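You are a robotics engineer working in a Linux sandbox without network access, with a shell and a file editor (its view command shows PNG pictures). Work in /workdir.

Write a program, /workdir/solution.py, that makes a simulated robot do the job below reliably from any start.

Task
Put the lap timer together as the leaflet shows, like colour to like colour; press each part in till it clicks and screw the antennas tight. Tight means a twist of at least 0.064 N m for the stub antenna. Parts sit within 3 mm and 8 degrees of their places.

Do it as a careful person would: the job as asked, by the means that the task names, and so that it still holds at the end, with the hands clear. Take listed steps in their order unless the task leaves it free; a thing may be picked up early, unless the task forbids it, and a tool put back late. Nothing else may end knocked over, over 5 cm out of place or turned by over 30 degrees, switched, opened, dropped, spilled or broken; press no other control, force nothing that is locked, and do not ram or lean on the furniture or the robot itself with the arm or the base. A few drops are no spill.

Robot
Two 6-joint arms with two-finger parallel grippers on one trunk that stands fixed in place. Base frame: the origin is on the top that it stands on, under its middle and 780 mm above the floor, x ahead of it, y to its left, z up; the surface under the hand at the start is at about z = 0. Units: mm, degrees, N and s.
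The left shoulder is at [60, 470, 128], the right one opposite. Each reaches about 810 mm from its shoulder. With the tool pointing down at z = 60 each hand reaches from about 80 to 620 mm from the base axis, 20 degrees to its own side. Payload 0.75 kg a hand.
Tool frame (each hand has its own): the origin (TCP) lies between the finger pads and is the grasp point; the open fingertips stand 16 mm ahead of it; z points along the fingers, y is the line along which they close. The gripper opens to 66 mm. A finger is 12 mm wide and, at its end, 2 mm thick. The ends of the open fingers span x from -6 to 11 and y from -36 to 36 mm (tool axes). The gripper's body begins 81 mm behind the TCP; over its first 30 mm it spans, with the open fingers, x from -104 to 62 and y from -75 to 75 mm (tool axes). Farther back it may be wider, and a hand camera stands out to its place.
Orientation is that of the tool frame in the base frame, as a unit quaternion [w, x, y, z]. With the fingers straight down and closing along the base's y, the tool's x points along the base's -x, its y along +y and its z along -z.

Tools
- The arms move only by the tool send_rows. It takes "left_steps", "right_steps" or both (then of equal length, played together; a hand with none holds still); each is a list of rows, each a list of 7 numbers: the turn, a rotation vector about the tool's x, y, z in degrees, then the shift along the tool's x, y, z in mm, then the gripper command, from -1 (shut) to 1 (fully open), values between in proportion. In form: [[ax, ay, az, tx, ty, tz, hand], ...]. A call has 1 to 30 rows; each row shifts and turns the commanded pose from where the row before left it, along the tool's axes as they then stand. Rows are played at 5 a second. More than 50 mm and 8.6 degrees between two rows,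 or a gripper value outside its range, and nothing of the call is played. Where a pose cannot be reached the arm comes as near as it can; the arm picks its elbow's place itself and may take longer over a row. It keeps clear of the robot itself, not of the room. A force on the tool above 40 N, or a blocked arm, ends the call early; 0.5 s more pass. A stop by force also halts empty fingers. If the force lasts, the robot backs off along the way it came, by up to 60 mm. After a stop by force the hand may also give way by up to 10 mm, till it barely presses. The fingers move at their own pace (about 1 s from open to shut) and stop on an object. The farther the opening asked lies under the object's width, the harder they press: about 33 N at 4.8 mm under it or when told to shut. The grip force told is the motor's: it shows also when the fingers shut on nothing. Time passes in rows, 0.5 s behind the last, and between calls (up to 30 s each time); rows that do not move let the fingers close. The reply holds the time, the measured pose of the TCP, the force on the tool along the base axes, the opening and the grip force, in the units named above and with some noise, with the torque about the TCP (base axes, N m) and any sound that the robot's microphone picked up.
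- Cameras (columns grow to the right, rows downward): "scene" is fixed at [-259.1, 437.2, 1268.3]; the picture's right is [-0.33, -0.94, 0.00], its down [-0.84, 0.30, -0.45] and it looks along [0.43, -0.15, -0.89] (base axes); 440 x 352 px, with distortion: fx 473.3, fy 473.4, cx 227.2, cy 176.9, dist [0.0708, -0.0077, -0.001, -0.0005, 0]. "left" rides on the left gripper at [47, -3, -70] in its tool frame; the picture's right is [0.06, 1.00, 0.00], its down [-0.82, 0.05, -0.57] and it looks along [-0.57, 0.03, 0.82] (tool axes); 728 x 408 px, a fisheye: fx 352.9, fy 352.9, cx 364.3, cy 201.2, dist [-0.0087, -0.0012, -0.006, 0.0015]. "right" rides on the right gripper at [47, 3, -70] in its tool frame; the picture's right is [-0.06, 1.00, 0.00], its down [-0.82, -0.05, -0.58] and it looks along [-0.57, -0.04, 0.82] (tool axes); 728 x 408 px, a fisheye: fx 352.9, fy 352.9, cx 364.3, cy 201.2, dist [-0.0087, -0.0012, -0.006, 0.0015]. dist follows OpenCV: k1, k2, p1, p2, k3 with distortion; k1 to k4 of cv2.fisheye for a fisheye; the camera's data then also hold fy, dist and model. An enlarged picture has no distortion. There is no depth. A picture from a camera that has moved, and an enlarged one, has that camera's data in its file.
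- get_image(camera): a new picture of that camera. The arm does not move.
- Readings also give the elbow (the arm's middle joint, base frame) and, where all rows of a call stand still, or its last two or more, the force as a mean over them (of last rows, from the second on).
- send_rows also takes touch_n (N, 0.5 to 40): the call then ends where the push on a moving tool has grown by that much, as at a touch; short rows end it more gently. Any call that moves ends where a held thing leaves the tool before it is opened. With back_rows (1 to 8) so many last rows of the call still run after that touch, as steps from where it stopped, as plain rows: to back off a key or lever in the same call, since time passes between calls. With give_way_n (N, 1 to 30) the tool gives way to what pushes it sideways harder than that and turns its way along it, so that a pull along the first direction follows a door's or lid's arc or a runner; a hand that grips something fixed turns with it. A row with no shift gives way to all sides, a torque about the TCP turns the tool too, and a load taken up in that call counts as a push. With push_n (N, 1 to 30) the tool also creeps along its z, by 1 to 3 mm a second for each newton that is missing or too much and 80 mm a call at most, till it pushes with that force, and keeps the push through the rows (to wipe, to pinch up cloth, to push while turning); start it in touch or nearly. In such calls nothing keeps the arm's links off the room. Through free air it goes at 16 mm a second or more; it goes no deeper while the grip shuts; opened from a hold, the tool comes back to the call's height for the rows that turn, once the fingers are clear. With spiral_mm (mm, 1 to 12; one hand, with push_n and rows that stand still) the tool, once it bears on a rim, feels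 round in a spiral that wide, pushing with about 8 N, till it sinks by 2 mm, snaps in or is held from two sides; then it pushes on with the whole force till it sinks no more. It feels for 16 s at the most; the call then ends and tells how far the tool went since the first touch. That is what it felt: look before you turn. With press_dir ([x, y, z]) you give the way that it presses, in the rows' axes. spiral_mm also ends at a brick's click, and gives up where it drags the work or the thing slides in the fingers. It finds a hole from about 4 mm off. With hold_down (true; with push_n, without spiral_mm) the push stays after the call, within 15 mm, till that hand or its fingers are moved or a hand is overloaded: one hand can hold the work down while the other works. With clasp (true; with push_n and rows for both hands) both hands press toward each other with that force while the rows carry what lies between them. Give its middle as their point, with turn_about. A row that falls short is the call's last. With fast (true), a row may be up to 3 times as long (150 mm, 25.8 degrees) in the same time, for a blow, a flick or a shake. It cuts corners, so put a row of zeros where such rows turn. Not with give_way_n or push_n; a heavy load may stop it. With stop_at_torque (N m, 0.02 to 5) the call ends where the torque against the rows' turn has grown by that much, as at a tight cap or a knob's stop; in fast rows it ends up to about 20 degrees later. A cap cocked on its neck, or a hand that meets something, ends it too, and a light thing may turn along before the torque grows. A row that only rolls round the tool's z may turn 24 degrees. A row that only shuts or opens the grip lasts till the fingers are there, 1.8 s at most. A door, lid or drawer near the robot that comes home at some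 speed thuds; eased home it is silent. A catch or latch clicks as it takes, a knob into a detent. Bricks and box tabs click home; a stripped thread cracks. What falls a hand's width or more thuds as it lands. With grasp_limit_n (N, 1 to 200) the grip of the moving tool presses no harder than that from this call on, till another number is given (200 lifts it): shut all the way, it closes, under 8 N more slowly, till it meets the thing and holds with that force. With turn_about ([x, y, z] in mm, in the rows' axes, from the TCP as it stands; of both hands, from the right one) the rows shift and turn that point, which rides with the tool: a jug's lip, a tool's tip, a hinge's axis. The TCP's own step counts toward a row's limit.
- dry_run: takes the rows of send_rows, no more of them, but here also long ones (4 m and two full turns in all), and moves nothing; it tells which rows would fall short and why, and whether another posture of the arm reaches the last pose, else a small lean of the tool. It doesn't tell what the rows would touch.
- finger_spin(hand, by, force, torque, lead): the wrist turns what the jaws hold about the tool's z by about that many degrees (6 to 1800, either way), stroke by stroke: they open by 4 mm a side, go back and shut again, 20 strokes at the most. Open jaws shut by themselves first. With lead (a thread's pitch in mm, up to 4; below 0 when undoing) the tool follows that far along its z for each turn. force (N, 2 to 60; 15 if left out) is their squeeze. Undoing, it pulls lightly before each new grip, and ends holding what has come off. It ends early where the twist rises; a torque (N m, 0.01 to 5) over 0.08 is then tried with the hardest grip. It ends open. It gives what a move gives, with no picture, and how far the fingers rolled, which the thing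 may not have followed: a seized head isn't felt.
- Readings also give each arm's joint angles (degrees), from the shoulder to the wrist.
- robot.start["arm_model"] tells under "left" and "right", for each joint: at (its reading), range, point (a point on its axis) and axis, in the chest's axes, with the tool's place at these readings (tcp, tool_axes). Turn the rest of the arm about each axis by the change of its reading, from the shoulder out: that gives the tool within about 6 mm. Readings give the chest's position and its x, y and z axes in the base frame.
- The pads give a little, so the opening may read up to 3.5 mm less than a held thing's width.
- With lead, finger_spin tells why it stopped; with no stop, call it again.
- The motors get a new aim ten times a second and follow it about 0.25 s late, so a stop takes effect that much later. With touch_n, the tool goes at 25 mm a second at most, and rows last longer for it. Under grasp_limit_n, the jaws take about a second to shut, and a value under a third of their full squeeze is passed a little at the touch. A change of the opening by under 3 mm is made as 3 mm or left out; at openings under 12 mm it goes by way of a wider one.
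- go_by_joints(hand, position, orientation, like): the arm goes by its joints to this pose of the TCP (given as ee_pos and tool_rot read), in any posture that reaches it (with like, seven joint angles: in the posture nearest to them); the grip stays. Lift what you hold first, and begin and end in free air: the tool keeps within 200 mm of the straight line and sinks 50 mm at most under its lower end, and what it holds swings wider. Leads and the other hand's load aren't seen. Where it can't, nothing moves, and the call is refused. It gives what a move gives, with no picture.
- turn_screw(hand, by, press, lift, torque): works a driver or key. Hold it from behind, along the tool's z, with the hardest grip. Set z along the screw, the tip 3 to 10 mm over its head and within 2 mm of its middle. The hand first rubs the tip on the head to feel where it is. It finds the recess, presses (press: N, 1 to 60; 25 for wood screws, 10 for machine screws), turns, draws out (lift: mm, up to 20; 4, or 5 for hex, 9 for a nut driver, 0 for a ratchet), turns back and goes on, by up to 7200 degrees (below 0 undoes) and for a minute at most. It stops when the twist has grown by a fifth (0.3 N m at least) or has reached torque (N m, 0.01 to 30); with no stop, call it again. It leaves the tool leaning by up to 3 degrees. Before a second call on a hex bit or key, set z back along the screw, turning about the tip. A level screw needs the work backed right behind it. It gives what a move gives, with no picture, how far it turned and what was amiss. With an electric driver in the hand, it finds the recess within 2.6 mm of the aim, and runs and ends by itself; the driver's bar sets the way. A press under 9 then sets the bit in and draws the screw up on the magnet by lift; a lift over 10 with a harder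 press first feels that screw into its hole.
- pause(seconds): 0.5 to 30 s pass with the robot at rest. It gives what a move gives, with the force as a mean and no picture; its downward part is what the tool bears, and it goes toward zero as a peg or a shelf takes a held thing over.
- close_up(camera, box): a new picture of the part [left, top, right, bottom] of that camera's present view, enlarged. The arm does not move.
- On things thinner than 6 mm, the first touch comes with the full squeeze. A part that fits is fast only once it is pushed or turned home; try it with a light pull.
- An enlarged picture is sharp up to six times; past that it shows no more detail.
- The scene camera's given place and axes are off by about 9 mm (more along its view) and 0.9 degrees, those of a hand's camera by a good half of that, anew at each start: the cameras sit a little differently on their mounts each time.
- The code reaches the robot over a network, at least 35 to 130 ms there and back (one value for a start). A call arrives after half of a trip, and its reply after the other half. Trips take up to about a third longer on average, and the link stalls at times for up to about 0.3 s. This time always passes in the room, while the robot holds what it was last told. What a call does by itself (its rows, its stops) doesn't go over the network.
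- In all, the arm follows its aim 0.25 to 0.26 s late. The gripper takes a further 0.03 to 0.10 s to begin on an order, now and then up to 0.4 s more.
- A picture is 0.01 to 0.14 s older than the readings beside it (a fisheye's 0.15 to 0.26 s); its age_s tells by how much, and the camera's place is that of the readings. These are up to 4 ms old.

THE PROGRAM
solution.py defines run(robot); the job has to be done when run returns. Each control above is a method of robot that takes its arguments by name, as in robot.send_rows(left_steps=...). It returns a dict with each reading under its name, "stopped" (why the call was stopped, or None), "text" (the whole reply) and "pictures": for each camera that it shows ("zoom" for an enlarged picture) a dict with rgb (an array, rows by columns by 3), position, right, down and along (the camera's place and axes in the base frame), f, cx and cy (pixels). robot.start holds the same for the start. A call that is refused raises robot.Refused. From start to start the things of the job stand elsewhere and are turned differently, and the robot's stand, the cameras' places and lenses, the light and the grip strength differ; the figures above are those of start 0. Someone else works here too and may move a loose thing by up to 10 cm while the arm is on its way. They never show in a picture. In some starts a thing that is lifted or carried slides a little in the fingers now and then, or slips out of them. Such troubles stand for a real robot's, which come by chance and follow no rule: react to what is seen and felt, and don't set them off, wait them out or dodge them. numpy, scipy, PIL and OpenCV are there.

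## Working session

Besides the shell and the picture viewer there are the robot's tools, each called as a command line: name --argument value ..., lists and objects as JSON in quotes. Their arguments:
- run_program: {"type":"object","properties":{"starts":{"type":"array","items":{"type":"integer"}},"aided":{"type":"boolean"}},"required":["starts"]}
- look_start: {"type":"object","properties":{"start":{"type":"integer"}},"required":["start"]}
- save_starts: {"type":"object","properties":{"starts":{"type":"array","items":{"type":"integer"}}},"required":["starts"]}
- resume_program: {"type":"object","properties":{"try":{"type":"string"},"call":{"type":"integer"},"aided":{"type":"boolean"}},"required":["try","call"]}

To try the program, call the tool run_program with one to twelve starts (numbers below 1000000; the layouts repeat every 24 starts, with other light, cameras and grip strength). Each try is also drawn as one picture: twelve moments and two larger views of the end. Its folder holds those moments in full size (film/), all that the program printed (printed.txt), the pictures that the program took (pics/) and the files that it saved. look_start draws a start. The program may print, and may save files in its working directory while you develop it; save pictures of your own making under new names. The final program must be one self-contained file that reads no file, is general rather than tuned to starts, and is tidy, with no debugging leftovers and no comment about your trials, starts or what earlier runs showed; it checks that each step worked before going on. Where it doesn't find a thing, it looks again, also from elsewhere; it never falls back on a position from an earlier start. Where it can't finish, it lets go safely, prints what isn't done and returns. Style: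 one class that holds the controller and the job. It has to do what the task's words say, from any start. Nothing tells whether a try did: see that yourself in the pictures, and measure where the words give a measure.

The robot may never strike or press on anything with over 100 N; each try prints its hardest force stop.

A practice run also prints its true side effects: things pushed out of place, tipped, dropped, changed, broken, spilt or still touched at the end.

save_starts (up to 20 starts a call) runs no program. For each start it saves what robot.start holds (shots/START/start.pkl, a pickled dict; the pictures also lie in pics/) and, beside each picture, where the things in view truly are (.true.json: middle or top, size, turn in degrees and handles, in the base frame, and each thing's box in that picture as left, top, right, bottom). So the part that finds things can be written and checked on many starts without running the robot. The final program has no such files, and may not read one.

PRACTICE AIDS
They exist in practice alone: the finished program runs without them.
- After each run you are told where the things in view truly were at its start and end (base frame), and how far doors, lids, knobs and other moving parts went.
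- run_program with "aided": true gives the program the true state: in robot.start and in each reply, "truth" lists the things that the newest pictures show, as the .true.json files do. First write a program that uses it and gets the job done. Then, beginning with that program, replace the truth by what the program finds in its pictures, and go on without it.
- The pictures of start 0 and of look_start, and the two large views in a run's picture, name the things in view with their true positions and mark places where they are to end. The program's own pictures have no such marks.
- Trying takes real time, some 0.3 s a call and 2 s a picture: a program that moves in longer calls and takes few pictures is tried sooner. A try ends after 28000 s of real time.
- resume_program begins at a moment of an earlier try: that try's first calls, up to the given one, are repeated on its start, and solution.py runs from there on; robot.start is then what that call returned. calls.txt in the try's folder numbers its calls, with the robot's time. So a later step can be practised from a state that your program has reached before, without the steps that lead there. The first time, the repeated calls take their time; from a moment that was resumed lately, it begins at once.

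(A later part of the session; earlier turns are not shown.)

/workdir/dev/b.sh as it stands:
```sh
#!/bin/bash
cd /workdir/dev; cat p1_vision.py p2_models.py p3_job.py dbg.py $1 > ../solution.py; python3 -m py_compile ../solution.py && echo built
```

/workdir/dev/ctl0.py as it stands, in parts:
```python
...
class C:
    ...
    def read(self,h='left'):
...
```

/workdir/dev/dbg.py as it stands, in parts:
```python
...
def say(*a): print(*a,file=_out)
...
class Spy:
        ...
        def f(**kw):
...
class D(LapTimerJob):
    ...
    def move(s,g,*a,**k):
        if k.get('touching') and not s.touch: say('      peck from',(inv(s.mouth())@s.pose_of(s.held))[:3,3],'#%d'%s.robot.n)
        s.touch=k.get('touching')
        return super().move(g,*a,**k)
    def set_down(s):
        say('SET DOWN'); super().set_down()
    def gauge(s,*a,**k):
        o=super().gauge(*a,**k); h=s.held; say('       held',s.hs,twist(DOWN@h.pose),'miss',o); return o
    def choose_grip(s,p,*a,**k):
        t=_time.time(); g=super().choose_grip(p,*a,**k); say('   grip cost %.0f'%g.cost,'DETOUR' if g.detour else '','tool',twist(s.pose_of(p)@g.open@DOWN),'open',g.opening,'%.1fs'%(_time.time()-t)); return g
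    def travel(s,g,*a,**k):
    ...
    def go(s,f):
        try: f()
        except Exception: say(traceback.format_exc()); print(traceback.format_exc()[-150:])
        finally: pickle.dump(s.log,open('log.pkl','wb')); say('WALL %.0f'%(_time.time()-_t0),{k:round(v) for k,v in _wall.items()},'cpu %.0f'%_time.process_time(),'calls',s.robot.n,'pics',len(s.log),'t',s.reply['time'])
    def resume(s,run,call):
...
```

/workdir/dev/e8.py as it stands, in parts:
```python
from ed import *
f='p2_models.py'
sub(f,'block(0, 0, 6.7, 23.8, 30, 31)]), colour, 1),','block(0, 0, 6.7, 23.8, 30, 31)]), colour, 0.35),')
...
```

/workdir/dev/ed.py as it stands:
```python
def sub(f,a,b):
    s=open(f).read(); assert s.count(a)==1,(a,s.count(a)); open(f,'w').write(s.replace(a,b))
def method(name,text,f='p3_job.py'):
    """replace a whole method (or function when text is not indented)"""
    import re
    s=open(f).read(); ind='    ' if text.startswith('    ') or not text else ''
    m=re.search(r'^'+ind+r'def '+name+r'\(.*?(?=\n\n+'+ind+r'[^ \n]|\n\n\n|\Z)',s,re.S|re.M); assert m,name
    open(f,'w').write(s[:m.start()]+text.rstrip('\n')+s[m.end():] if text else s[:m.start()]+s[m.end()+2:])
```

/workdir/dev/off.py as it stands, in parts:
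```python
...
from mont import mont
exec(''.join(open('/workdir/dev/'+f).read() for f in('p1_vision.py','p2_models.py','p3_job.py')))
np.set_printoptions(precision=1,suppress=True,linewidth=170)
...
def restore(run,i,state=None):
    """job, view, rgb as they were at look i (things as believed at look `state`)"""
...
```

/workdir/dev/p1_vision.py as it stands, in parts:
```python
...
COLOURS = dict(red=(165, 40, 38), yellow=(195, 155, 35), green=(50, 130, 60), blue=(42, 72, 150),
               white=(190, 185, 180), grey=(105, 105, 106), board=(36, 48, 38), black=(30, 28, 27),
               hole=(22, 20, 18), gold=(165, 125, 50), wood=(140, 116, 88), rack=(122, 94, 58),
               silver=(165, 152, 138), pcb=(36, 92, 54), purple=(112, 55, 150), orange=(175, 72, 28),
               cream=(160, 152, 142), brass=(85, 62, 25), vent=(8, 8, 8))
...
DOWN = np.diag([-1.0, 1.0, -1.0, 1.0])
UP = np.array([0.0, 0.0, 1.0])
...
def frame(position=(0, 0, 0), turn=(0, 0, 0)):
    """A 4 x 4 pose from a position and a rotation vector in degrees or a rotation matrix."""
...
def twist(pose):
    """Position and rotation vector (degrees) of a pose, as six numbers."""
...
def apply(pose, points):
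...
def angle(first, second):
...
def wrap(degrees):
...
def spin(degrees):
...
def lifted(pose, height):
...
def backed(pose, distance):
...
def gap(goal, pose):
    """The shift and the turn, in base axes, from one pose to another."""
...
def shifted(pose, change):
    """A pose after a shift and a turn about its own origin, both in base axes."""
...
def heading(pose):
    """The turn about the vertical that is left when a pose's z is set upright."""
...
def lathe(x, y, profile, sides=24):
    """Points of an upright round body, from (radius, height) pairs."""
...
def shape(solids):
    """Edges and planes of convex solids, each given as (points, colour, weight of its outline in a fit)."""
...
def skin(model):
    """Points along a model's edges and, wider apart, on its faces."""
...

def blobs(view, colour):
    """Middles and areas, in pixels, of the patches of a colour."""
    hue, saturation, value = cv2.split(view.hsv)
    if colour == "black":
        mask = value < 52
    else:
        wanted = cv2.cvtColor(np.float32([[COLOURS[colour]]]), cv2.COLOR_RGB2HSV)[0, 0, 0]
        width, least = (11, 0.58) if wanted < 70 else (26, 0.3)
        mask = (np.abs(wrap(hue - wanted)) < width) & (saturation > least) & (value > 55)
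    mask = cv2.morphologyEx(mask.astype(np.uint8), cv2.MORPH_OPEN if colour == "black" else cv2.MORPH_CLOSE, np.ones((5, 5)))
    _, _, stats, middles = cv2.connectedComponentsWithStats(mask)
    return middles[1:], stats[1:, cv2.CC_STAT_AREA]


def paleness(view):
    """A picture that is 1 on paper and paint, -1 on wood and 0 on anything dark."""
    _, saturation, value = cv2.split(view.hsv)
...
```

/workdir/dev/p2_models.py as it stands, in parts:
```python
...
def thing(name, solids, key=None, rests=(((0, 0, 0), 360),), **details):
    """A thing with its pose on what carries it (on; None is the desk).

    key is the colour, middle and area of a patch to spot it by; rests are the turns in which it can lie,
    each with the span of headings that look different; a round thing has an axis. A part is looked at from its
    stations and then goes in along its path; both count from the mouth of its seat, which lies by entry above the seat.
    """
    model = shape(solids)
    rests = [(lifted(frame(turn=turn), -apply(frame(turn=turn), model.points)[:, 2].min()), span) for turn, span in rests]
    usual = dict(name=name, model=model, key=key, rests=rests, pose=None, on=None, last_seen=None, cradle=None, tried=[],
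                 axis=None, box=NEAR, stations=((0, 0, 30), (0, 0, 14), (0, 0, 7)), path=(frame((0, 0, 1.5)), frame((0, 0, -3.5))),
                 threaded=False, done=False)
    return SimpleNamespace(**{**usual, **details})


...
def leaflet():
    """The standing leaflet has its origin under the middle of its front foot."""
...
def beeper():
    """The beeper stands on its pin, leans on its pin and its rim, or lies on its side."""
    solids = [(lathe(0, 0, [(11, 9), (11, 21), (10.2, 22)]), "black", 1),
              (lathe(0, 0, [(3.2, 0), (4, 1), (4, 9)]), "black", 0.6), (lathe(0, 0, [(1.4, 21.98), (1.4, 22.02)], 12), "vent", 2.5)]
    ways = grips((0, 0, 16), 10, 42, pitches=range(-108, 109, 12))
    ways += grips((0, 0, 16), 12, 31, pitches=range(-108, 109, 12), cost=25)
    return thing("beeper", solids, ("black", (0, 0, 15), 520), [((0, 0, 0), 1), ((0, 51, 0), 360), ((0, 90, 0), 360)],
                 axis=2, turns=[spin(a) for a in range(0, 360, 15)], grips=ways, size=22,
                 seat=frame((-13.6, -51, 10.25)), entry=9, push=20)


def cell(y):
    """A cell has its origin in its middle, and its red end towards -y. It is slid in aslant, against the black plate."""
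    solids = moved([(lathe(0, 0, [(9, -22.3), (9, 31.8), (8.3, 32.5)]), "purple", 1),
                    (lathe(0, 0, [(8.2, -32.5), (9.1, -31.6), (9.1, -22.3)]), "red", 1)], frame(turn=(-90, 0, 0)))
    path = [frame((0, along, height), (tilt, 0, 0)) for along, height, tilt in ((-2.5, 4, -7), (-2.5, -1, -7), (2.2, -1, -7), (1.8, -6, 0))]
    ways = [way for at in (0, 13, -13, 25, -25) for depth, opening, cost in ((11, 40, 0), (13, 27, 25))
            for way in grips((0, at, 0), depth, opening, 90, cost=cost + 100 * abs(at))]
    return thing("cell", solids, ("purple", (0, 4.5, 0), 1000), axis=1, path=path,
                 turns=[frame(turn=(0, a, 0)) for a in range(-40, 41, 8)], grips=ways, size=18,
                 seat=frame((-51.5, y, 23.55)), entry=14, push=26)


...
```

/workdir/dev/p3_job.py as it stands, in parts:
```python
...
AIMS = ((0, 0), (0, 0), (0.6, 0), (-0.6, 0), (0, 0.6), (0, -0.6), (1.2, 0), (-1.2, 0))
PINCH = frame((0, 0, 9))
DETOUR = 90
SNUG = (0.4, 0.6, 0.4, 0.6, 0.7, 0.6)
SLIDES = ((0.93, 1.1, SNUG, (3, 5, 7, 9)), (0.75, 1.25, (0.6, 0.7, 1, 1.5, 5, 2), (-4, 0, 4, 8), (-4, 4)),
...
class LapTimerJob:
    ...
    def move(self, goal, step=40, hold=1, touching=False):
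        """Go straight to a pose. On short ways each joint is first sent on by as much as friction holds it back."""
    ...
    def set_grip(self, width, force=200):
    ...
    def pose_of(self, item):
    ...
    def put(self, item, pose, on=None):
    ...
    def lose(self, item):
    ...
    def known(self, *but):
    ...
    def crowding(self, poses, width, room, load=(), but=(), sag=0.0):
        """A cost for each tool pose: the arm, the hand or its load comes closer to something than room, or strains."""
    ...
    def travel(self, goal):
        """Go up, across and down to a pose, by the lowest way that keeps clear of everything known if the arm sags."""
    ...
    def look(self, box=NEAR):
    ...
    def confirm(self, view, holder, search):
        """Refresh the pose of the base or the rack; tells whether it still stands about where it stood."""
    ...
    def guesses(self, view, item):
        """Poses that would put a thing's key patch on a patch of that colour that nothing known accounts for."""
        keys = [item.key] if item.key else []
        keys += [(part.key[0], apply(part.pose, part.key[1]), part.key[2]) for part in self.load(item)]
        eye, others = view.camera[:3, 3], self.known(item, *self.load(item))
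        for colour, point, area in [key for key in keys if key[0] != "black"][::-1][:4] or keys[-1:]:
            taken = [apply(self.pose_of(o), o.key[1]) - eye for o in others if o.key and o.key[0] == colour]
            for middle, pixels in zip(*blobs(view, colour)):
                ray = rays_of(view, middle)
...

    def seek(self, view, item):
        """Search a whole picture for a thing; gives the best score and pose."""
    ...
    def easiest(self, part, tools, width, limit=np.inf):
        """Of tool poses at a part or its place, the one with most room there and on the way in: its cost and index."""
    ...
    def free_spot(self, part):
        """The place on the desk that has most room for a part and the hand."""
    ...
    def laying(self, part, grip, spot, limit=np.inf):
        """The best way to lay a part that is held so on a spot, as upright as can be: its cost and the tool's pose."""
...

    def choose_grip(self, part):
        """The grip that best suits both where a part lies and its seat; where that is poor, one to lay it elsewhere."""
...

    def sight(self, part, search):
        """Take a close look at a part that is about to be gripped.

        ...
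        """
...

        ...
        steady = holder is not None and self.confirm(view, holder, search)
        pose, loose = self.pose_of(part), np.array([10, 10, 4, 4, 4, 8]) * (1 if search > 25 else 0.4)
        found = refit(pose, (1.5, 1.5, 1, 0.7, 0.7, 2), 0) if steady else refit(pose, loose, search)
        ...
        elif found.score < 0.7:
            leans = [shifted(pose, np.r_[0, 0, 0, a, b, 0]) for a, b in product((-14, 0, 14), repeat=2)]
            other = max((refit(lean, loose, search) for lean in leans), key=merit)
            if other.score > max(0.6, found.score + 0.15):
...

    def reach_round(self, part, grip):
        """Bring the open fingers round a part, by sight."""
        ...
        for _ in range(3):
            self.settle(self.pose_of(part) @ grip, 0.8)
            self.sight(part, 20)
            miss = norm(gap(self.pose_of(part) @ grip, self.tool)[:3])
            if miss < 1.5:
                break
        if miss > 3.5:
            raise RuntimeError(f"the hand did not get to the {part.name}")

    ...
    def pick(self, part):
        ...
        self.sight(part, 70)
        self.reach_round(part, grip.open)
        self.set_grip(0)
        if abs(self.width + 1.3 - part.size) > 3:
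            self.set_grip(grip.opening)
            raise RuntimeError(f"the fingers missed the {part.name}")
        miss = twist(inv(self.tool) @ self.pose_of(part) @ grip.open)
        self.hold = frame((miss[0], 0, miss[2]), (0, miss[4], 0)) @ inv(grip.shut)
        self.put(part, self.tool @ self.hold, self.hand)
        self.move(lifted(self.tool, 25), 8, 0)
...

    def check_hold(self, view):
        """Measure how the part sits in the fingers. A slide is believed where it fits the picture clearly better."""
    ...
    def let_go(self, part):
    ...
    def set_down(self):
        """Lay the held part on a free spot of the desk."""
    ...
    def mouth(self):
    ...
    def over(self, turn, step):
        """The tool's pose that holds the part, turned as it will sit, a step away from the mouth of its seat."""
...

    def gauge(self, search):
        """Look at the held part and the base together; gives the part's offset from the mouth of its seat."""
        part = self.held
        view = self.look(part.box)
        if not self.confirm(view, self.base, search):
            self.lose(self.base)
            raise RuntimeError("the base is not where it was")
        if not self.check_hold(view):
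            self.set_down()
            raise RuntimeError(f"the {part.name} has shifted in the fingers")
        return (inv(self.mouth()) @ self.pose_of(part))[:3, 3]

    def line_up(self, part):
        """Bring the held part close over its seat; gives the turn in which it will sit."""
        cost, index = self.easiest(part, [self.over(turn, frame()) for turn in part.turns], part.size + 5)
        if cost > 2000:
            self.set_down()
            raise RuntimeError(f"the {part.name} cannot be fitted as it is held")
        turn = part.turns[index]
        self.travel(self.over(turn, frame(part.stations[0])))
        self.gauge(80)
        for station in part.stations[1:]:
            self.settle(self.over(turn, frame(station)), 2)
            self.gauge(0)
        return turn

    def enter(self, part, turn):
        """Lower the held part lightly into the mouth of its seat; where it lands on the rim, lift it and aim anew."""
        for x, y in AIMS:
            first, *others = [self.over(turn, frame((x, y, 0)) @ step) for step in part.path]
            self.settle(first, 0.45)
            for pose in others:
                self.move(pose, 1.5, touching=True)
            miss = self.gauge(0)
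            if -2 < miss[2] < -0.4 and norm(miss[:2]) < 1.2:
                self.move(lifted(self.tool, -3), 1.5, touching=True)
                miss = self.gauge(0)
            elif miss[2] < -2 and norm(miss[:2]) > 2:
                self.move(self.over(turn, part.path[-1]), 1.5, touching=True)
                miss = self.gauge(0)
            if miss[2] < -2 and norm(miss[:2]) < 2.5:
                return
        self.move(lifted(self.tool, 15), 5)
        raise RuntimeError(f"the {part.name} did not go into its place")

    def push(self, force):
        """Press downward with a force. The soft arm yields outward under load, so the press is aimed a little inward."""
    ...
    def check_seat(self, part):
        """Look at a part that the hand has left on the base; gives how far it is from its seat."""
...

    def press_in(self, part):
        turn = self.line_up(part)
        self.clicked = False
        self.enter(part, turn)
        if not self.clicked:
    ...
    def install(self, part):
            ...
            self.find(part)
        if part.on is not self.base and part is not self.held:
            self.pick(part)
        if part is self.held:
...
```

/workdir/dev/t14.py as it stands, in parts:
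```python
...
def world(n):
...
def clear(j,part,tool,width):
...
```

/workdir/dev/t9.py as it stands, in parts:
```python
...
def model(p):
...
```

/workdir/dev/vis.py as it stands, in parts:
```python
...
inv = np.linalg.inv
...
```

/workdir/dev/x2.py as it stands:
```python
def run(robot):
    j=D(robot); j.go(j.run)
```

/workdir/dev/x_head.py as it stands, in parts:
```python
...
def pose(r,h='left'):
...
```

View /workdir/v/a.png

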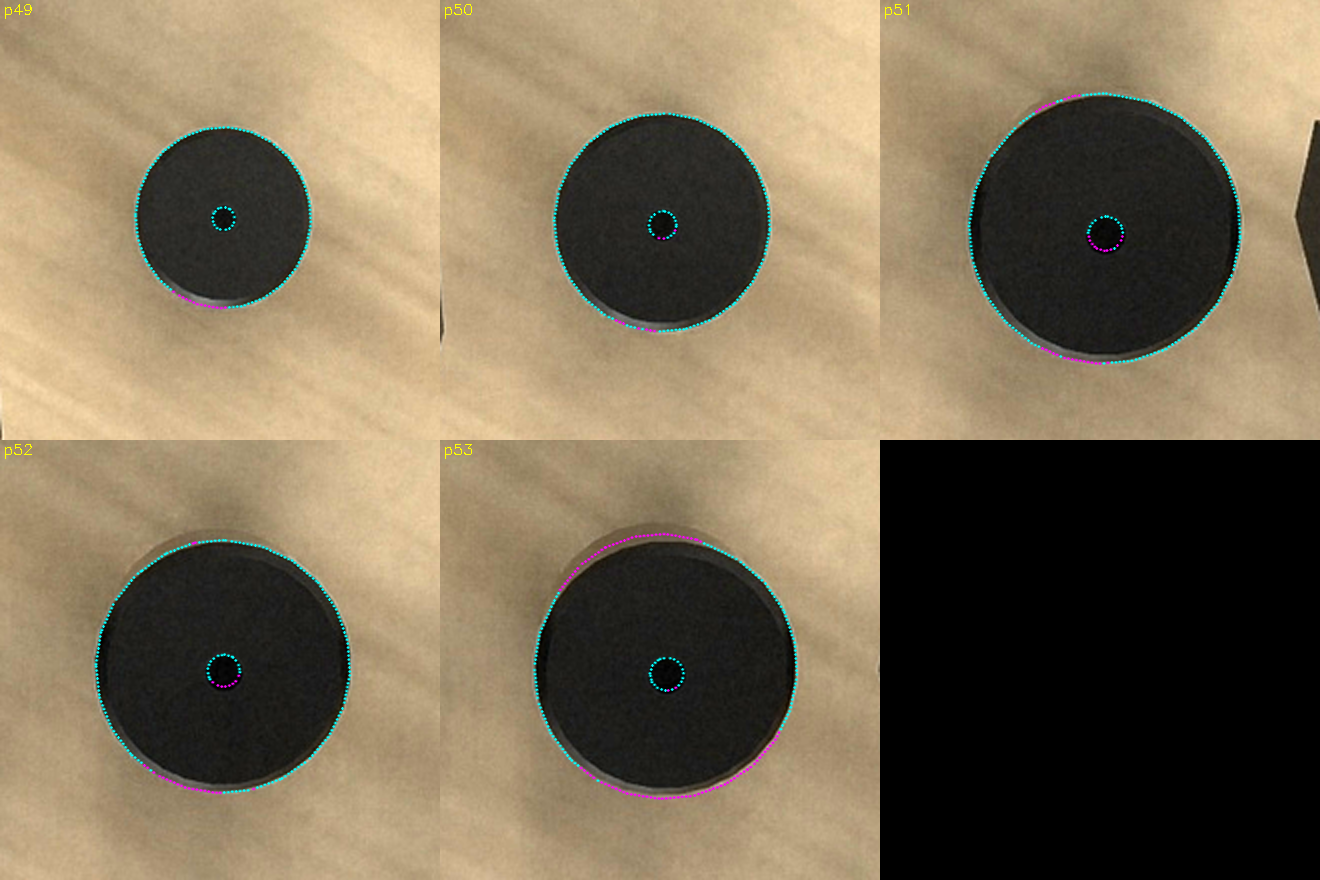

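```bash
cd /workdir/dev && for f in p1_vision p2_models p3_job; do cp $f.py old/${f}_036.py; done && python3 - <<'E'
from ed import *
method('blobs','''def blobs(view, colour):
    """Middles and areas, in pixels, of the patches of a colour. Black is taken with and without its grey sheen."""
    hue, saturation, value = cv2.split(view.hsv)
    if colour == "black":
        masks, way = [value < 52, (value < 52) | (value < 85) & (saturation < 0.27)], cv2.MORPH_OPEN
    else:
        wanted = cv2.cvtColor(np.float32([[COLOURS[colour]]]), cv2.COLOR_RGB2HSV)[0, 0, 0]
        width, least = (11, 0.58) if wanted < 70 else (26, 0.3)
        masks, way = [(np.abs(wrap(hue - wanted)) < width) & (saturation > least) & (value > 55)], cv2.MORPH_CLOSE
    patches = []
    for mask in masks:
        _, _, stats, middles = cv2.connectedComponentsWithStats(cv2.morphologyEx(mask.astype(np.uint8), way, np.ones((5, 5))))
        patches += [(middle, area) for middle, area in zip(middles[1:], stats[1:, cv2.CC_STAT_AREA])
                    if all(norm(middle - other) > 3 for other, _ in patches)]
    return patches
''','p1_vision.py')
sub('p3_job.py','for middle, pixels in zip(*blobs(view, colour)):','for middle, pixels in blobs(view, colour):')
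E
python3 - <<'E'
import sys; sys.path.insert(0,'/workdir/dev')
from off import *
for i in (56,57,58,59,68,69,71,72,74,75):
    j,v,rgb=restore('036_start35',i); B=j.parts[5]
    if B.pose is not None: j.lose(B)
    t=time.time(); s,p=j.seek(v,B); print(i,'%.2f'%s,twist(p)[:3],angle(p[:3,2],UP).round(),'%.1fs'%(time.time()-t))
E
cat t15.py
```

```text
56 0.79 [188.1  57.6   5.5] 49.0 0.7s
57 0.89 [189.1  55.6   3.6] 49.0 0.8s
58 0.68 [190.   52.    4.5] 50.0 1.3s
59 0.77 [186.8  54.    3. ] 50.0 0.6s
68 0.82 [190.1  57.8   4.1] 50.0 0.6s
69 0.91 [190.1  59.    3.8] 49.0 1.1s
71 0.78 [190.2  58.4   4.3] 50.0 0.7s
72 0.90 [190.   59.4   3.7] 49.0 1.0s
74 0.80 [190.2  58.4   4.3] 50.0 0.6s
75 0.90 [190.2  59.4   3.7] 49.0 1.0s
from off import *
import re
ims=[]
for d in sorted(glob.glob('/workdir/runs/03[34]_start*')):
    run=d.split('/')[-1]; T=open(d+'/dbg.txt').read()
    m=re.search(r'===== beeper.*?(?====== cell|\Z)',T,re.S)
    if not m: continue
    ps=[int(x) for x in re.findall(r'p(\d+) seek beeper',m.group(0))][:3]
    for i in ps:
        j,v,rgb=restore(run,i); B=j.parts[5]
        if B.pose is not None: B.last_seen=B.pose
        B.pose=None; R=B.rests; out=[]
        for r in R:
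            B.rests=[r]; s,p=j.seek(v,B); out.append('%.2f'%s)
        B.rests=R; s,p=j.seek(v,B)
        if p is None: print(run,i,'none'); continue
        print(run,i,'f%.0f'%v.f,out,'%.2f'%s,twist(p)[:3],'tilt %.0f'%angle(p[:3,2],UP))
        j.put(B,p); c=project(v,apply(inv(v.camera)@p,(0,0,13))).astype(int); x,y=np.clip(c-55,0,v.size-110)
        ims.append(draw(j,v,rgb,[B],(x,y,110,110),1.8,1.9,'%s %d'%(run[-2:],i)))
sheet(ims,7)
```

```bash
cd /workdir/dev && python3 - <<'E'
from ed import *
method('free_spot','''    def free_spot(self, part):
        """The place on the desk, in easy reach, that has most room for a part and the hand."""
        radius = norm(part.model.points[:, :2], axis=1).max()
        disc = skin(shape([(lathe(0, 0, [(radius, 20), (radius, 22)], 12), "black", 0)]))
        tools = np.array([frame((x, y, 30)) @ DOWN for x, y in product(range(160, 471, 15), range(-20, 561, 15))])
        stretch = np.abs(norm(tools[:, :2, 3] - self.shoulder[:2], axis=1) - 300)
        cost = self.crowding(tools, 40, 25, disc, [part]) + self.crowding(tools @ spin(90), 40, 25, disc, [part])
        return frame(tools[np.argmin(cost + 0.005 * stretch ** 2)][:3, 3] * (1, 1, 0))
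''')
E
cat > t17.py <<'E'
"""free spots on the true layouts"""
from t14 import *
for n in map(int,sys.argv[1:]) if sys.argv[1:] else range(24):
    j=world(n)
    if len(j.room)<3: l=leaflet(); l.pose=frame((445 if j.base.pose[0,3]<300 else 495,250,0)); j.room.append(l)
    for p in j.parts[:5]: j.put(p,j.base.pose@p.seat,j.base)
    out=[]
    for p in j.parts[5:7]:
        t=time.time(); s=j.free_spot(p)
        near=min((np.maximum.reduceat(apply(inv(j.pose_of(it)),[s[:3,3]+5*UP])@it.model.planes[:,:3].T+it.model.planes[:,3],it.model.first,axis=1).min(),it.name) for it in j.known(p))
        out.append('%s %s %s %.0f %.1fs'%(p.name,s[:2,3],near[1],near[0],time.time()-t)); j.put(p,j.base.pose@p.seat,j.base)
    print(n,' | '.join(out))
E
python3 t17.py; grep -h '^room' ../runs/036*/dbg.txt
```

```text
0 beeper [340. 445.] base 69 1.9s | cell [340. 445.] base 69 1.8s
1 beeper [160. 235.] rack 52 1.7s | cell [160. 250.] base 63 2.0s
2 beeper [160. 220.] rack 45 1.8s | cell [160. 235.] rack 59 1.9s
3 beeper [160. 205.] rack 49 1.8s | cell [160. 220.] cell 58 2.0s
4 beeper [160. 205.] rack 49 1.6s | cell [160. 220.] rack 63 1.8s
5 beeper [160. 205.] cell 47 1.7s | cell [190. 250.] cell 60 1.9s
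6 beeper [355. 535.] hood 68 1.6s | cell [160. 220.] rack 63 1.8s
7 beeper [160. 235.] cell 46 1.7s | cell [160. 250.] base 63 1.8s
8 beeper [160. 235.] cell 50 1.7s | cell [160. 220.] rack 63 1.8s
9 beeper [160. 205.] rack 50 1.7s | cell [160. 220.] base 63 1.8s
10 beeper [160. 190.] rack 45 1.6s | cell [160. 220.] rack 59 1.9s
11 beeper [160. 295.] cell 49 1.6s | cell [160. 295.] cell 49 1.8s
12 beeper [160. 235.] rack 55 1.6s | cell [160. 250.] base 63 1.9s
13 beeper [160. 205.] rack 48 1.6s | cell [160. 220.] rack 59 2.1s
14 beeper [160. 250.] cell 56 1.8s | cell [160. 220.] rack 63 1.9s
15 beeper [160. 205.] rack 49 1.7s | cell [160. 220.] rack 63 2.0s
16 beeper [160. 265.] cell 44 1.8s | cell [160. 280.] cell 59 1.9s
17 beeper [160. 205.] rack 49 1.7s | cell [160. 220.] rack 63 2.1s
18 beeper [160. 205.] rack 43 1.7s | cell [160. 220.] rack 58 2.0s
19 beeper [205. 205.] rack 50 1.8s | cell [175. 190.] rack 58 1.8s
20 beeper [160. 235.] rack 50 1.8s | cell [160. 250.] base 63 2.0s
21 beeper [160. 205.] rack 45 1.7s | cell [160. 220.] rack 60 1.8s
22 beeper [205. 205.] rack 47 1.7s | cell [190. 205.] cell 60 1.9s
23 beeper [160. 220.] rack 54 1.7s | cell [160. 235.] base 63 1.9s
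room [array([350., 643.,  87.]), array([480., 384.,  -2.])]
room [array([350., 634.,  91.]), array([460., 384.,  -6.])]
room [array([350., 640.,  93.]), array([495., 304.,   6.])]
room [array([350., 646.,  92.]), array([470., 360.,   6.])]
room [array([350., 646.,  87.]), array([485., 344.,   4.])]
room [array([350., 634.,  87.]), array([440., 392.,  -8.])]
room [array([350., 646.,  89.]), array([485., 232.,  12.])]
room [array([350., 640.,  94.]), array([470., 320.,   0.])]
room [array([350., 643.,  90.]), array([460., 256.,  -4.])]
room [array([350., 646.,  90.]), array([465., 328.,   8.])]
room [array([350., 640.,  92.]), array([460., 288.,  -4.])]
room [array([350., 643.,  90.]), array([515., 304.,  -2.])]
```

```bash
cd /workdir/dev && python3 - <<'E'
from ed import *
J='p3_job.py'; M='p2_models.py'
method('settle','''    def bears(self):
        return self.reply["left_force"][2] > 13

    def settle(self, goal, within):
        """Creep up to a pose till the readings agree with it, or till the hand bears on something."""
        for _ in range(6):
            self.move(goal, 8)
            if norm(gap(goal, self.tool)[:3] * (1, 1, 0.5)) < within or self.bears():
                break
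''')
sub(J,'''            self.settle(self.pose_of(part) @ grip, 0.8)
            self.sight(part, 20)
            miss = norm(gap(self.pose_of(part) @ grip, self.tool)[:3])
            if miss < 1.5:
                break
''','''            if not self.bears():
                self.settle(self.pose_of(part) @ grip, 0.8)
            self.sight(part, 20)
            miss = norm(gap(self.pose_of(part) @ grip, self.tool)[:3])
            if miss < 1.5 or self.bears():
                break
''')
sub(J,"DETOUR = 90\n","DETOUR, CRAMPED = 90, 400\n")
method('choose_grip','''    def choose_shove(self, part, best):
        """A way to push a cell along its length into the open with the shut fingertips, if that beats the best grip."""
        pose, plain = self.pose_of(part), [turn @ grip.open for grip in part.grips if grip.cost < 10 for turn in part.turns]
        for side in (-1, 1):
            ways = [frame((0, -42 * side, -2), (a, b, 0)) @ spin(yaw) @ DOWN @ TIPS
                    for a, b, yaw in product((0, -15, 15), range(-24, 25, 6), range(0, 360, 90))]
            costs = self.crowding(backed(pose @ ways, 35), 0, 5, but=[part]) + 0.03 * angle(np.array(ways)[:, :3, 2], -UP) ** 2
            for shove in side * np.arange(0, 141, 20):
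                goal = pose @ frame((0, shove, 0))
                costs = np.maximum(costs, self.crowding(goal @ ways, 0, 5, but=[part]))
                way, core = ways[costs.argmin()], np.linspace((0, -40, 0), (0, 40, 0), 9)
                cost = max(costs.min(), self.crowding([goal @ way], 0, 5, apply(inv(way), core), [part])[0])
                if cost > best.cost:
                    break
                cost += DETOUR + 0.3 * abs(shove) + self.easiest(part, goal @ plain, 40, best.cost - cost)[0]
                if shove and cost < best.cost:
                    best = SimpleNamespace(cost=cost, open=way, opening=0, shove=frame((0, shove, 0)))
        return best

    def choose_grip(self, part):
        """The grip that best suits both where a part lies and its seat; where that is poor, one to lay it elsewhere."""
        pose, best = self.pose_of(part), SimpleNamespace(cost=3000, open=None)
        pose = lifted(pose, max(0.0, -apply(pose, part.model.points)[:, 2].min()))
        for detour in (False, True):
            spot = self.free_spot(part) if detour and best.cost > DETOUR else None
            for grip in sorted(part.grips, key=lambda grip: grip.cost):
                cost = DETOUR if detour else grip.cost
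                if cost >= best.cost:
                    break
                taking, index = self.easiest(part, [pose @ turn @ grip.open for turn in part.turns], grip.opening, best.cost - cost)
                cost, turn = cost + taking, part.turns[index]
                if cost >= best.cost:
                    continue
                if detour:
                    cost += self.laying(part, grip.shut, spot, best.cost - cost)[0]
                else:
                    seats = [self.base.pose @ part.seat @ turn @ grip.shut for turn in part.turns]
                    cost += self.easiest(part, seats, part.size + 5, best.cost - cost)[0]
                if cost < best.cost - 1e-6:
                    best = SimpleNamespace(cost=cost, open=turn @ grip.open, shut=turn @ grip.shut, opening=grip.opening, detour=detour)
        if best.cost > CRAMPED and part.name == "cell":
            best = self.choose_shove(part, best)
        if best.open is None:
            self.lose(part)
            raise RuntimeError(f"the {part.name} lies so that it cannot be gripped")
        return best
''')
sub(J,"PINCH = frame((0, 0, 9))\n","PINCH, TIPS = frame((0, 0, 9)), frame((-4, 0, -16))\n")
sub(J,'''        self.reach_round(part, grip.open)
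        self.set_grip(0)
''','''        self.reach_round(part, grip.open)
        if not grip.opening:
            self.move(self.pose_of(part) @ grip.shove @ grip.open, 5)
            self.put(part, self.pose_of(part) @ grip.shove)
            self.move(backed(self.tool, 50))
            return
        self.set_grip(0)
''')
sub(J,"np.array([10, 10, 4, 4, 4, 8]) * (1 if search > 25 else 0.4)","np.array([10, 10, 4, part.rock, part.rock, 8]) * (1 if search > 25 else 0.4)")
sub(J,"leans = [shifted(pose, np.r_[0, 0, 0, a, b, 0]) for a, b in product((-14, 0, 14), repeat=2)]","leans = [shifted(pose, np.r_[0, 0, 0, a, b, 0]) for a, b in product((-14, 0, 14), repeat=2)]\n            loose[3:5] = loose[2]")
sub(M,"                 threaded=False, done=False)","                 feet=[(0, 0, 0)], rock=4, threaded=False, done=False)")
sub(M,'''                 axis=2, turns=[spin(a) for a in range(0, 360, 15)], grips=ways, size=22,
''','''                 axis=2, rock=1, stations=((0, -80, 40), (0, 0, 30), (0, 0, 14), (0, 0, 7)),
                 turns=[spin(a) for a in range(0, 360, 15)], grips=ways, size=22,
''')
sub(M,'''"""The beeper stands on its pin, leans on its pin and its rim, or lies on its side."""''','''"""The beeper stands on its pin, leans or lies. It hardly shows against the board, so it is first held over the desk."""''')
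sub(M,"((-2.5, 4, -7), (-2.5, -1, -7), (2.2, -1, -7), (1.8, -6, 0))","((-2, 5, -8), (-2, -0.5, -8), (4, -0.5, -8), (4, -6, 0))")
sub(M,"axis=1, path=path,\n","axis=1, path=path, feet=[(0, -32, 0), (0, 32, 0)],\n")
method('gauge','''    def gauge(self, search):
        """Look at the held part and the base together; gives how far the part is off the way into its seat, and its height."""
        part = self.held
        view = self.look(part.box)
        if not self.confirm(view, self.base, search):
            self.lose(self.base)
            raise RuntimeError("the base is not where it was")
        if not self.check_hold(view):
            self.set_down()
            raise RuntimeError(f"the {part.name} has shifted in the fingers")
        offset = inv(self.mouth()) @ self.pose_of(part)
        return norm(offset[:2, 3] - np.clip(offset[:2, 3], 0, part.path[-1][:2, 3])), apply(offset, part.feet)[:, 2].max()
''')
method('line_up','''    def line_up(self, part):
        """Bring the held part close over its seat; gives the turn in which it will sit."""
        cost, index = self.easiest(part, [self.over(turn, frame((0, 0, -part.entry))) for turn in part.turns], part.size + 5)
        if cost > CRAMPED:
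            self.set_down()
            raise RuntimeError(f"the {part.name} cannot be fitted as it is held")
        turn = part.turns[index]
        self.travel(self.over(turn, frame(part.stations[0])))
        self.gauge(80)
        self.hold = part.pose
        for station in part.stations[1:]:
            self.settle(self.over(turn, frame(station)), 2)
            self.gauge(0)
        return turn
''')
method('enter','''    def enter(self, part, turn):
        """Lower the held part lightly into the mouth of its seat; where it lands on the rim, lift it and aim anew."""
        for x, y in AIMS:
            first, *others = [self.over(turn, frame((x, y, 0)) @ step) for step in part.path]
            self.settle(first, 0.45)
            for pose in others:
                self.move(pose, 1.5, touching=True)
            miss, height = self.gauge(0)
            if -2 < height < -0.4 and miss < 1.2:
                self.move(lifted(self.tool, -3), 1.5, touching=True)
                miss, height = self.gauge(0)
            elif height < -2 and miss > 2:
                self.move(self.over(turn, part.path[-1]), 1.5, touching=True)
                miss, height = self.gauge(0)
            if self.clicked or height < -2 and miss < 2.5:
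                return
        self.move(lifted(self.tool, 15), 5)
        raise RuntimeError(f"the {part.name} did not go into its place")
''')
method('press_in','''    def press_home(self, part):
        """Press with the shut fingertips on a part that stands in the mouth of its seat."""
        top = self.pose_of(part)[:3, 3] + part.model.points[:, 2].max() * UP
        tool = frame(top, (0, 0, heading(self.tool @ DOWN))) @ DOWN @ TIPS
        self.grip = -1.0
        self.settle(lifted(tool, 20), 2)
        self.check_seat(part)
        tool[:2, 3] += self.pose_of(part)[:2, 3] - top[:2]
        self.settle(lifted(tool, 3), 0.7)
        self.push(32)
        self.move(lifted(self.tool, 40), 12)

    def press_in(self, part):
        turn = self.line_up(part)
        self.clicked = False
        self.enter(part, turn)
        if not self.clicked:
            self.push(part.push)
        if not self.clicked and self.gauge(0)[1] > -3.5:
            self.move(lifted(self.tool, part.entry + 10), 5)
            raise RuntimeError(f"the {part.name} sticks in the mouth of its seat")
        self.put(part, self.base.pose @ part.seat @ turn if self.clicked else self.pose_of(part), self.base)
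        part.done = self.clicked
        self.let_go(part)
        if not self.clicked:
            self.press_home(part)
            if not self.clicked:
                raise RuntimeError(f"the {part.name} did not click")
            part.pose, part.done = part.seat @ turn, True
        self.check_seat(part)
''')
sub(J,'''        turn = self.line_up(part)
        self.enter(part, turn)
        self.push(4)''','''        turn = self.line_up(part)
        self.enter(part, turn)
        self.push(4)''')
sub(J,'''        turn = self.line_up(part)
        self.clicked = False
''','''        turn = self.line_up(part)
''')
sub(J,'''        self.hold = part.pose
        for station''','''        self.hold, self.clicked = part.pose, False
        for station''')
sub(J,"        if part.on is not self.base and part is not self.held:\n","        if part is not self.held and not (part.threaded and part.on is self.base):\n")
sub('dbg.py',"'miss',o); return o","'miss',(inv(s.mouth())@s.pose_of(h))[:3,3],'h %.1f'%o[1]); return o")
sub('dbg.py',"'DETOUR' if g.detour else ''","'SHOVE %d'%g.shove[1,3] if not g.opening else 'DETOUR' if g.detour else ''")
sub('dbg.py',"        return super().move(g,*a,**k)\n","        super().move(g,*a,**k); s.forces.append((s.reply['left_force'][2],bool(s.touch),s.robot.n))\n        if s.bears() and not s.touch: say('      BEARS',s.reply['left_force'],'#%d'%s.robot.n)\n    forces=[]\n    def press_home(s,p):\n        say('PRESS HOME'); super().press_home(p)\n")
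sub('dbg.py',"finally: pickle.dump(s.log,open('log.pkl','wb'));","finally: pickle.dump(s.log,open('log.pkl','wb')); say('FZ',np.percentile([f[0] for f in s.forces if not f[1]] or [0],(0,1,50,95,99,100)));")
sub('t14.py',"'DETOUR' if g.detour else ''","'SHOVE %d'%g.shove[1,3] if not g.opening else 'DETOUR' if g.detour else ''")
E
cat > t18.py <<'E'
from t14 import *
for run,i,k in (('036_start37',79,7),('036_start37',82,7),('036_start37',90,7),('036_start33',60,6),('036_start29',66,6),('036_start32',97,7),('036_start35',50,5)):
    j,v,rgb=restore(run,i); p=j.parts[k]; t=time.time(); g=j.choose_grip(p); tool=j.pose_of(p)@g.open
    print(run,i,'cost %.0f'%g.cost,'SHOVE %d'%g.shove[1,3] if not g.opening else 'DETOUR' if g.detour else '',twist(tool@DOWN).round().astype(int).tolist(),'open',g.opening,'|',clear(j,p,tool,g.opening),'%.1fs'%(time.time()-t),flush=True)
    if g.opening and g.detour:
        c,lay=j.laying(p,g.shut,j.free_spot(p)); print('   lay %.0f'%c,twist(lay@DOWN)); j.put(p,lay@inv(g.shut)); g=j.choose_grip(p); print('   then %.0f'%g.cost,g.detour,twist(j.pose_of(p)@g.open@DOWN))
E
python3 t18.py
```

```text
036_start37 79 cost 517 SHOVE -100 [398, 105, 23, -9, 3, -178] open 0 | ante 3.0@-44 rack 3.1@8 desk 6.2@16 7.4s
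036_start37 82 cost 363 SHOVE 120 [400, 21, 21, -10, 3, -178] open 0 | desk 4.0@16 ante 4.7@-52 rack 5.3@8 7.4s
036_start37 90 cost 724 DETOUR [401, 55, 17, 1, -11, -89] open 27 | rack -6.0@8 desk -2.2@16 ante -1.7@-20 6.1s
   lay 5 [160.  208.7  22.   -9.4  -9.4 -89.6]
   then 3 False [160.  219.   20.1   0.    0.  -90. ]
036_start33 60 cost 512 DETOUR [338, -46, 14, -17, 12, 176] open 27 | rack -5.8@2 desk -3.5@16 ante 6.4@-52 7.3s
   lay 7 [160.  188.3  21.6   9.4   9.4 -89.6]
   then 10 False [160.  204.   20.1   0.    0.  -90. ]
036_start29 66 cost 130 DETOUR [425, -27, 21, 26, -14, -100] open 27 | desk 0.3@16 rack 2.0@1 5.6s
   lay 6 [180.3 184.7  21.6   4.7  11.4 -44.8]
   then 11 False [160.7 204.3  20.1   0.    0.  -45. ]
036_start32 97 cost 108  [155, 12, 14, 13, 10, 75] open 27 | desk -5.3@16 rack -5.3@0 2.8s
036_start35 50 cost 225 DETOUR [168, 66, 19, 5, 24, 176] open 31 | desk -1.8@16 3.6s
   lay 123 [ 156.7  276.7   22.1  -52.4  -21.7 -126.5]
   then 147 True [ 150.1  270.1   22.9    3.5    1.5 -135. ]
```

```bash
cd /workdir/dev && python3 - <<'E'
from ed import *
J='p3_job.py'
method('choose_shove','''    def choose_shove(self, part, best):
        """A way to push a cell along its length into the open with the shut fingertips, if that beats the best grip."""
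        pose = self.pose_of(part)
        pose = frame((*pose[:2, 3], 9), (0, 0, heading(pose)))
        plain = [turn @ grip.open for grip in part.grips if grip.cost < 10 for turn in part.turns]
        for side in (-1, 1):
            ways = np.array([frame((0, -42 * side, -1), (a, b, 0)) @ spin(yaw) @ DOWN @ TIPS
                             for a, b, yaw in product((0, -15, 15), range(-24, 25, 6), range(0, 360, 90))])
            costs = self.crowding(backed(pose @ ways, 35), 0, 5, but=[part]) + 0.03 * angle(ways[:, :3, 2], -UP) ** 2
            for length in range(0, 141, 20):
                shove = frame(side * length * pose[:3, 1])
                costs = np.maximum(costs, self.crowding(shove @ pose @ ways, 0, 5, but=[part]))
                way, core = ways[costs.argmin()], np.linspace((0, -40, 0), (0, 40, 0), 9)
                cost = max(costs.min(), self.crowding([shove @ pose @ way], 0, 5, apply(inv(way), core), [part])[0])
                if cost > best.cost:
                    break
                cost += DETOUR + 0.3 * length + self.easiest(part, shove @ pose @ plain, 40, best.cost - cost)[0]
                if length and cost < best.cost:
                    best = SimpleNamespace(cost=cost, open=way, opening=0, shove=shove)
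        return best
''')
sub(J,'''            self.move(self.pose_of(part) @ grip.shove @ grip.open, 5)
            self.put(part, self.pose_of(part) @ grip.shove)
''','''            self.move(grip.shove @ self.tool, 5)
            self.put(part, grip.shove @ self.pose_of(part))
''')
for f in ('dbg.py','t14.py','t18.py'): sub(f,"%g.shove[1,3]","%g.shove[1,3]")
E
cat > t18.py <<'E'
from t14 import *
def sl(t): return '%s slant %.0f to %.0f yaw %.0f'%(t[:3,3],angle(t[:3,2],-UP),np.degrees(np.arctan2(-t[1,2],-t[0,2])),heading(t@DOWN))
for run,i,k in (('036_start37',79,7),('036_start37',82,7),('036_start37',90,7),('036_start33',60,6),('036_start35',50,5),('036_start30',52,5)):
    j,v,rgb=restore(run,i); p=j.parts[k]
    for _ in range(4):
        t=time.time(); g=j.choose_grip(p); tool=j.pose_of(p)@g.open
        print(run,i,'tilt %.0f cost %.0f'%(angle(j.pose_of(p)[:3,2],UP),g.cost),'SHOVE %s'%g.shove[:2,3] if not g.opening else 'DETOUR' if g.detour else '',sl(tool),'open',g.opening,'|',clear(j,p,tool,g.opening),'%.1fs'%(time.time()-t),flush=True)
        if not g.opening: j.put(p,g.shove@p.pose)
        elif g.detour:
            c,lay=j.laying(p,g.shut,j.free_spot(p)); print('   lay %.0f'%c,sl(lay)); j.put(p,lay@inv(g.shut))
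        else: break
E
python3 t18.py
```

```text
036_start37 79 tilt 2 cost 363 SHOVE [   2.3 -100. ] [398.1 104.5  24.1] slant 6 to -14 yaw -179 open 0 | ante 3.0@-44 rack 3.8@8 desk 7.2@16 7.3s
036_start37 79 tilt 2 cost 41  [403.6 -36.   18.5] slant 10 to 91 yaw -89 open 40 | desk 1.2@16 ante 5.7@-52 0.2s
036_start37 82 tilt 2 cost 356 SHOVE [   2.6 -100. ] [397.7 104.9  25.4] slant 7 to -18 yaw -178 open 0 | ante 3.7@-44 rack 4.6@16 desk 8.4@16 7.2s
036_start37 82 tilt 2 cost 34  [403.7 -35.5  19.4] slant 10 to 89 yaw -88 open 40 | desk 1.9@16 ante 6.0@-52 rack 8.8@1 0.2s
036_start37 90 tilt 5 cost 382 SHOVE [  3.2 -99.9] [399.  107.9  23.8] slant 8 to -36 yaw -178 open 0 | ante 3.9@-44 rack 4.0@8 desk 6.9@16 7.2s
036_start37 90 tilt 5 cost 32  [404.2 -32.2  15.8] slant 10 to 139 yaw -89 open 40 | desk -3.9@16 ante 2.5@-70 rack 5.0@-5 0.1s
036_start33 60 tilt 1 cost 141 SHOVE [79.9 -4.8] [307.9 -49.6  16.7] slant 14 to 179 yaw -93 open 0 | desk 0.8@16 rack 2.7@1 8.0s
036_start33 60 tilt 1 cost 37  [430.8 -51.5  12.1] slant 13 to 143 yaw 177 open 40 | desk -6.5@16 cell 7.2@-12 0.1s
036_start35 50 tilt 93 cost 225 DETOUR [168.3  66.3  18.6] slant 16 to 78 yaw 178 open 31 | desk -1.8@16 4.4s
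   lay 123 [156.7 276.7  22.1] slant 45 to 45 yaw -135
036_start35 50 tilt 51 cost 147 DETOUR [150.1 270.1  22.9] slant 3 to -135 yaw -135 open 42 | desk 6.9@16 5.2s
   lay 54 [160.  266.   22.9] slant 3 to -90 yaw -90
036_start35 50 tilt 51 cost 66  [160.3 260.5  20.1] slant 39 to -85 yaw -104 open 42 | desk 2.5@16 0.4s
036_start30 52 tilt 91 cost 202 DETOUR [244.3 200.7  20.9] slant 7 to 96 yaw 95 open 42 | base 1.7@8 desk 4.8@16 4.8s
   lay 92 [355.  452.8  21.9] slant 33 to -90 yaw 90
036_start30 52 tilt 51 cost 84  [355.  461.1  22.3] slant 27 to 90 yaw -90 open 42 | desk 4.0@16 0.4s
```

```bash
cd /workdir/dev && ./b.sh x2.py && python3 -c "import ast;ast.parse(open('/workdir/solution.py').read())" && python3 -m pyflakes /workdir/solution.py 2>/dev/null | head
```

```text
built
```

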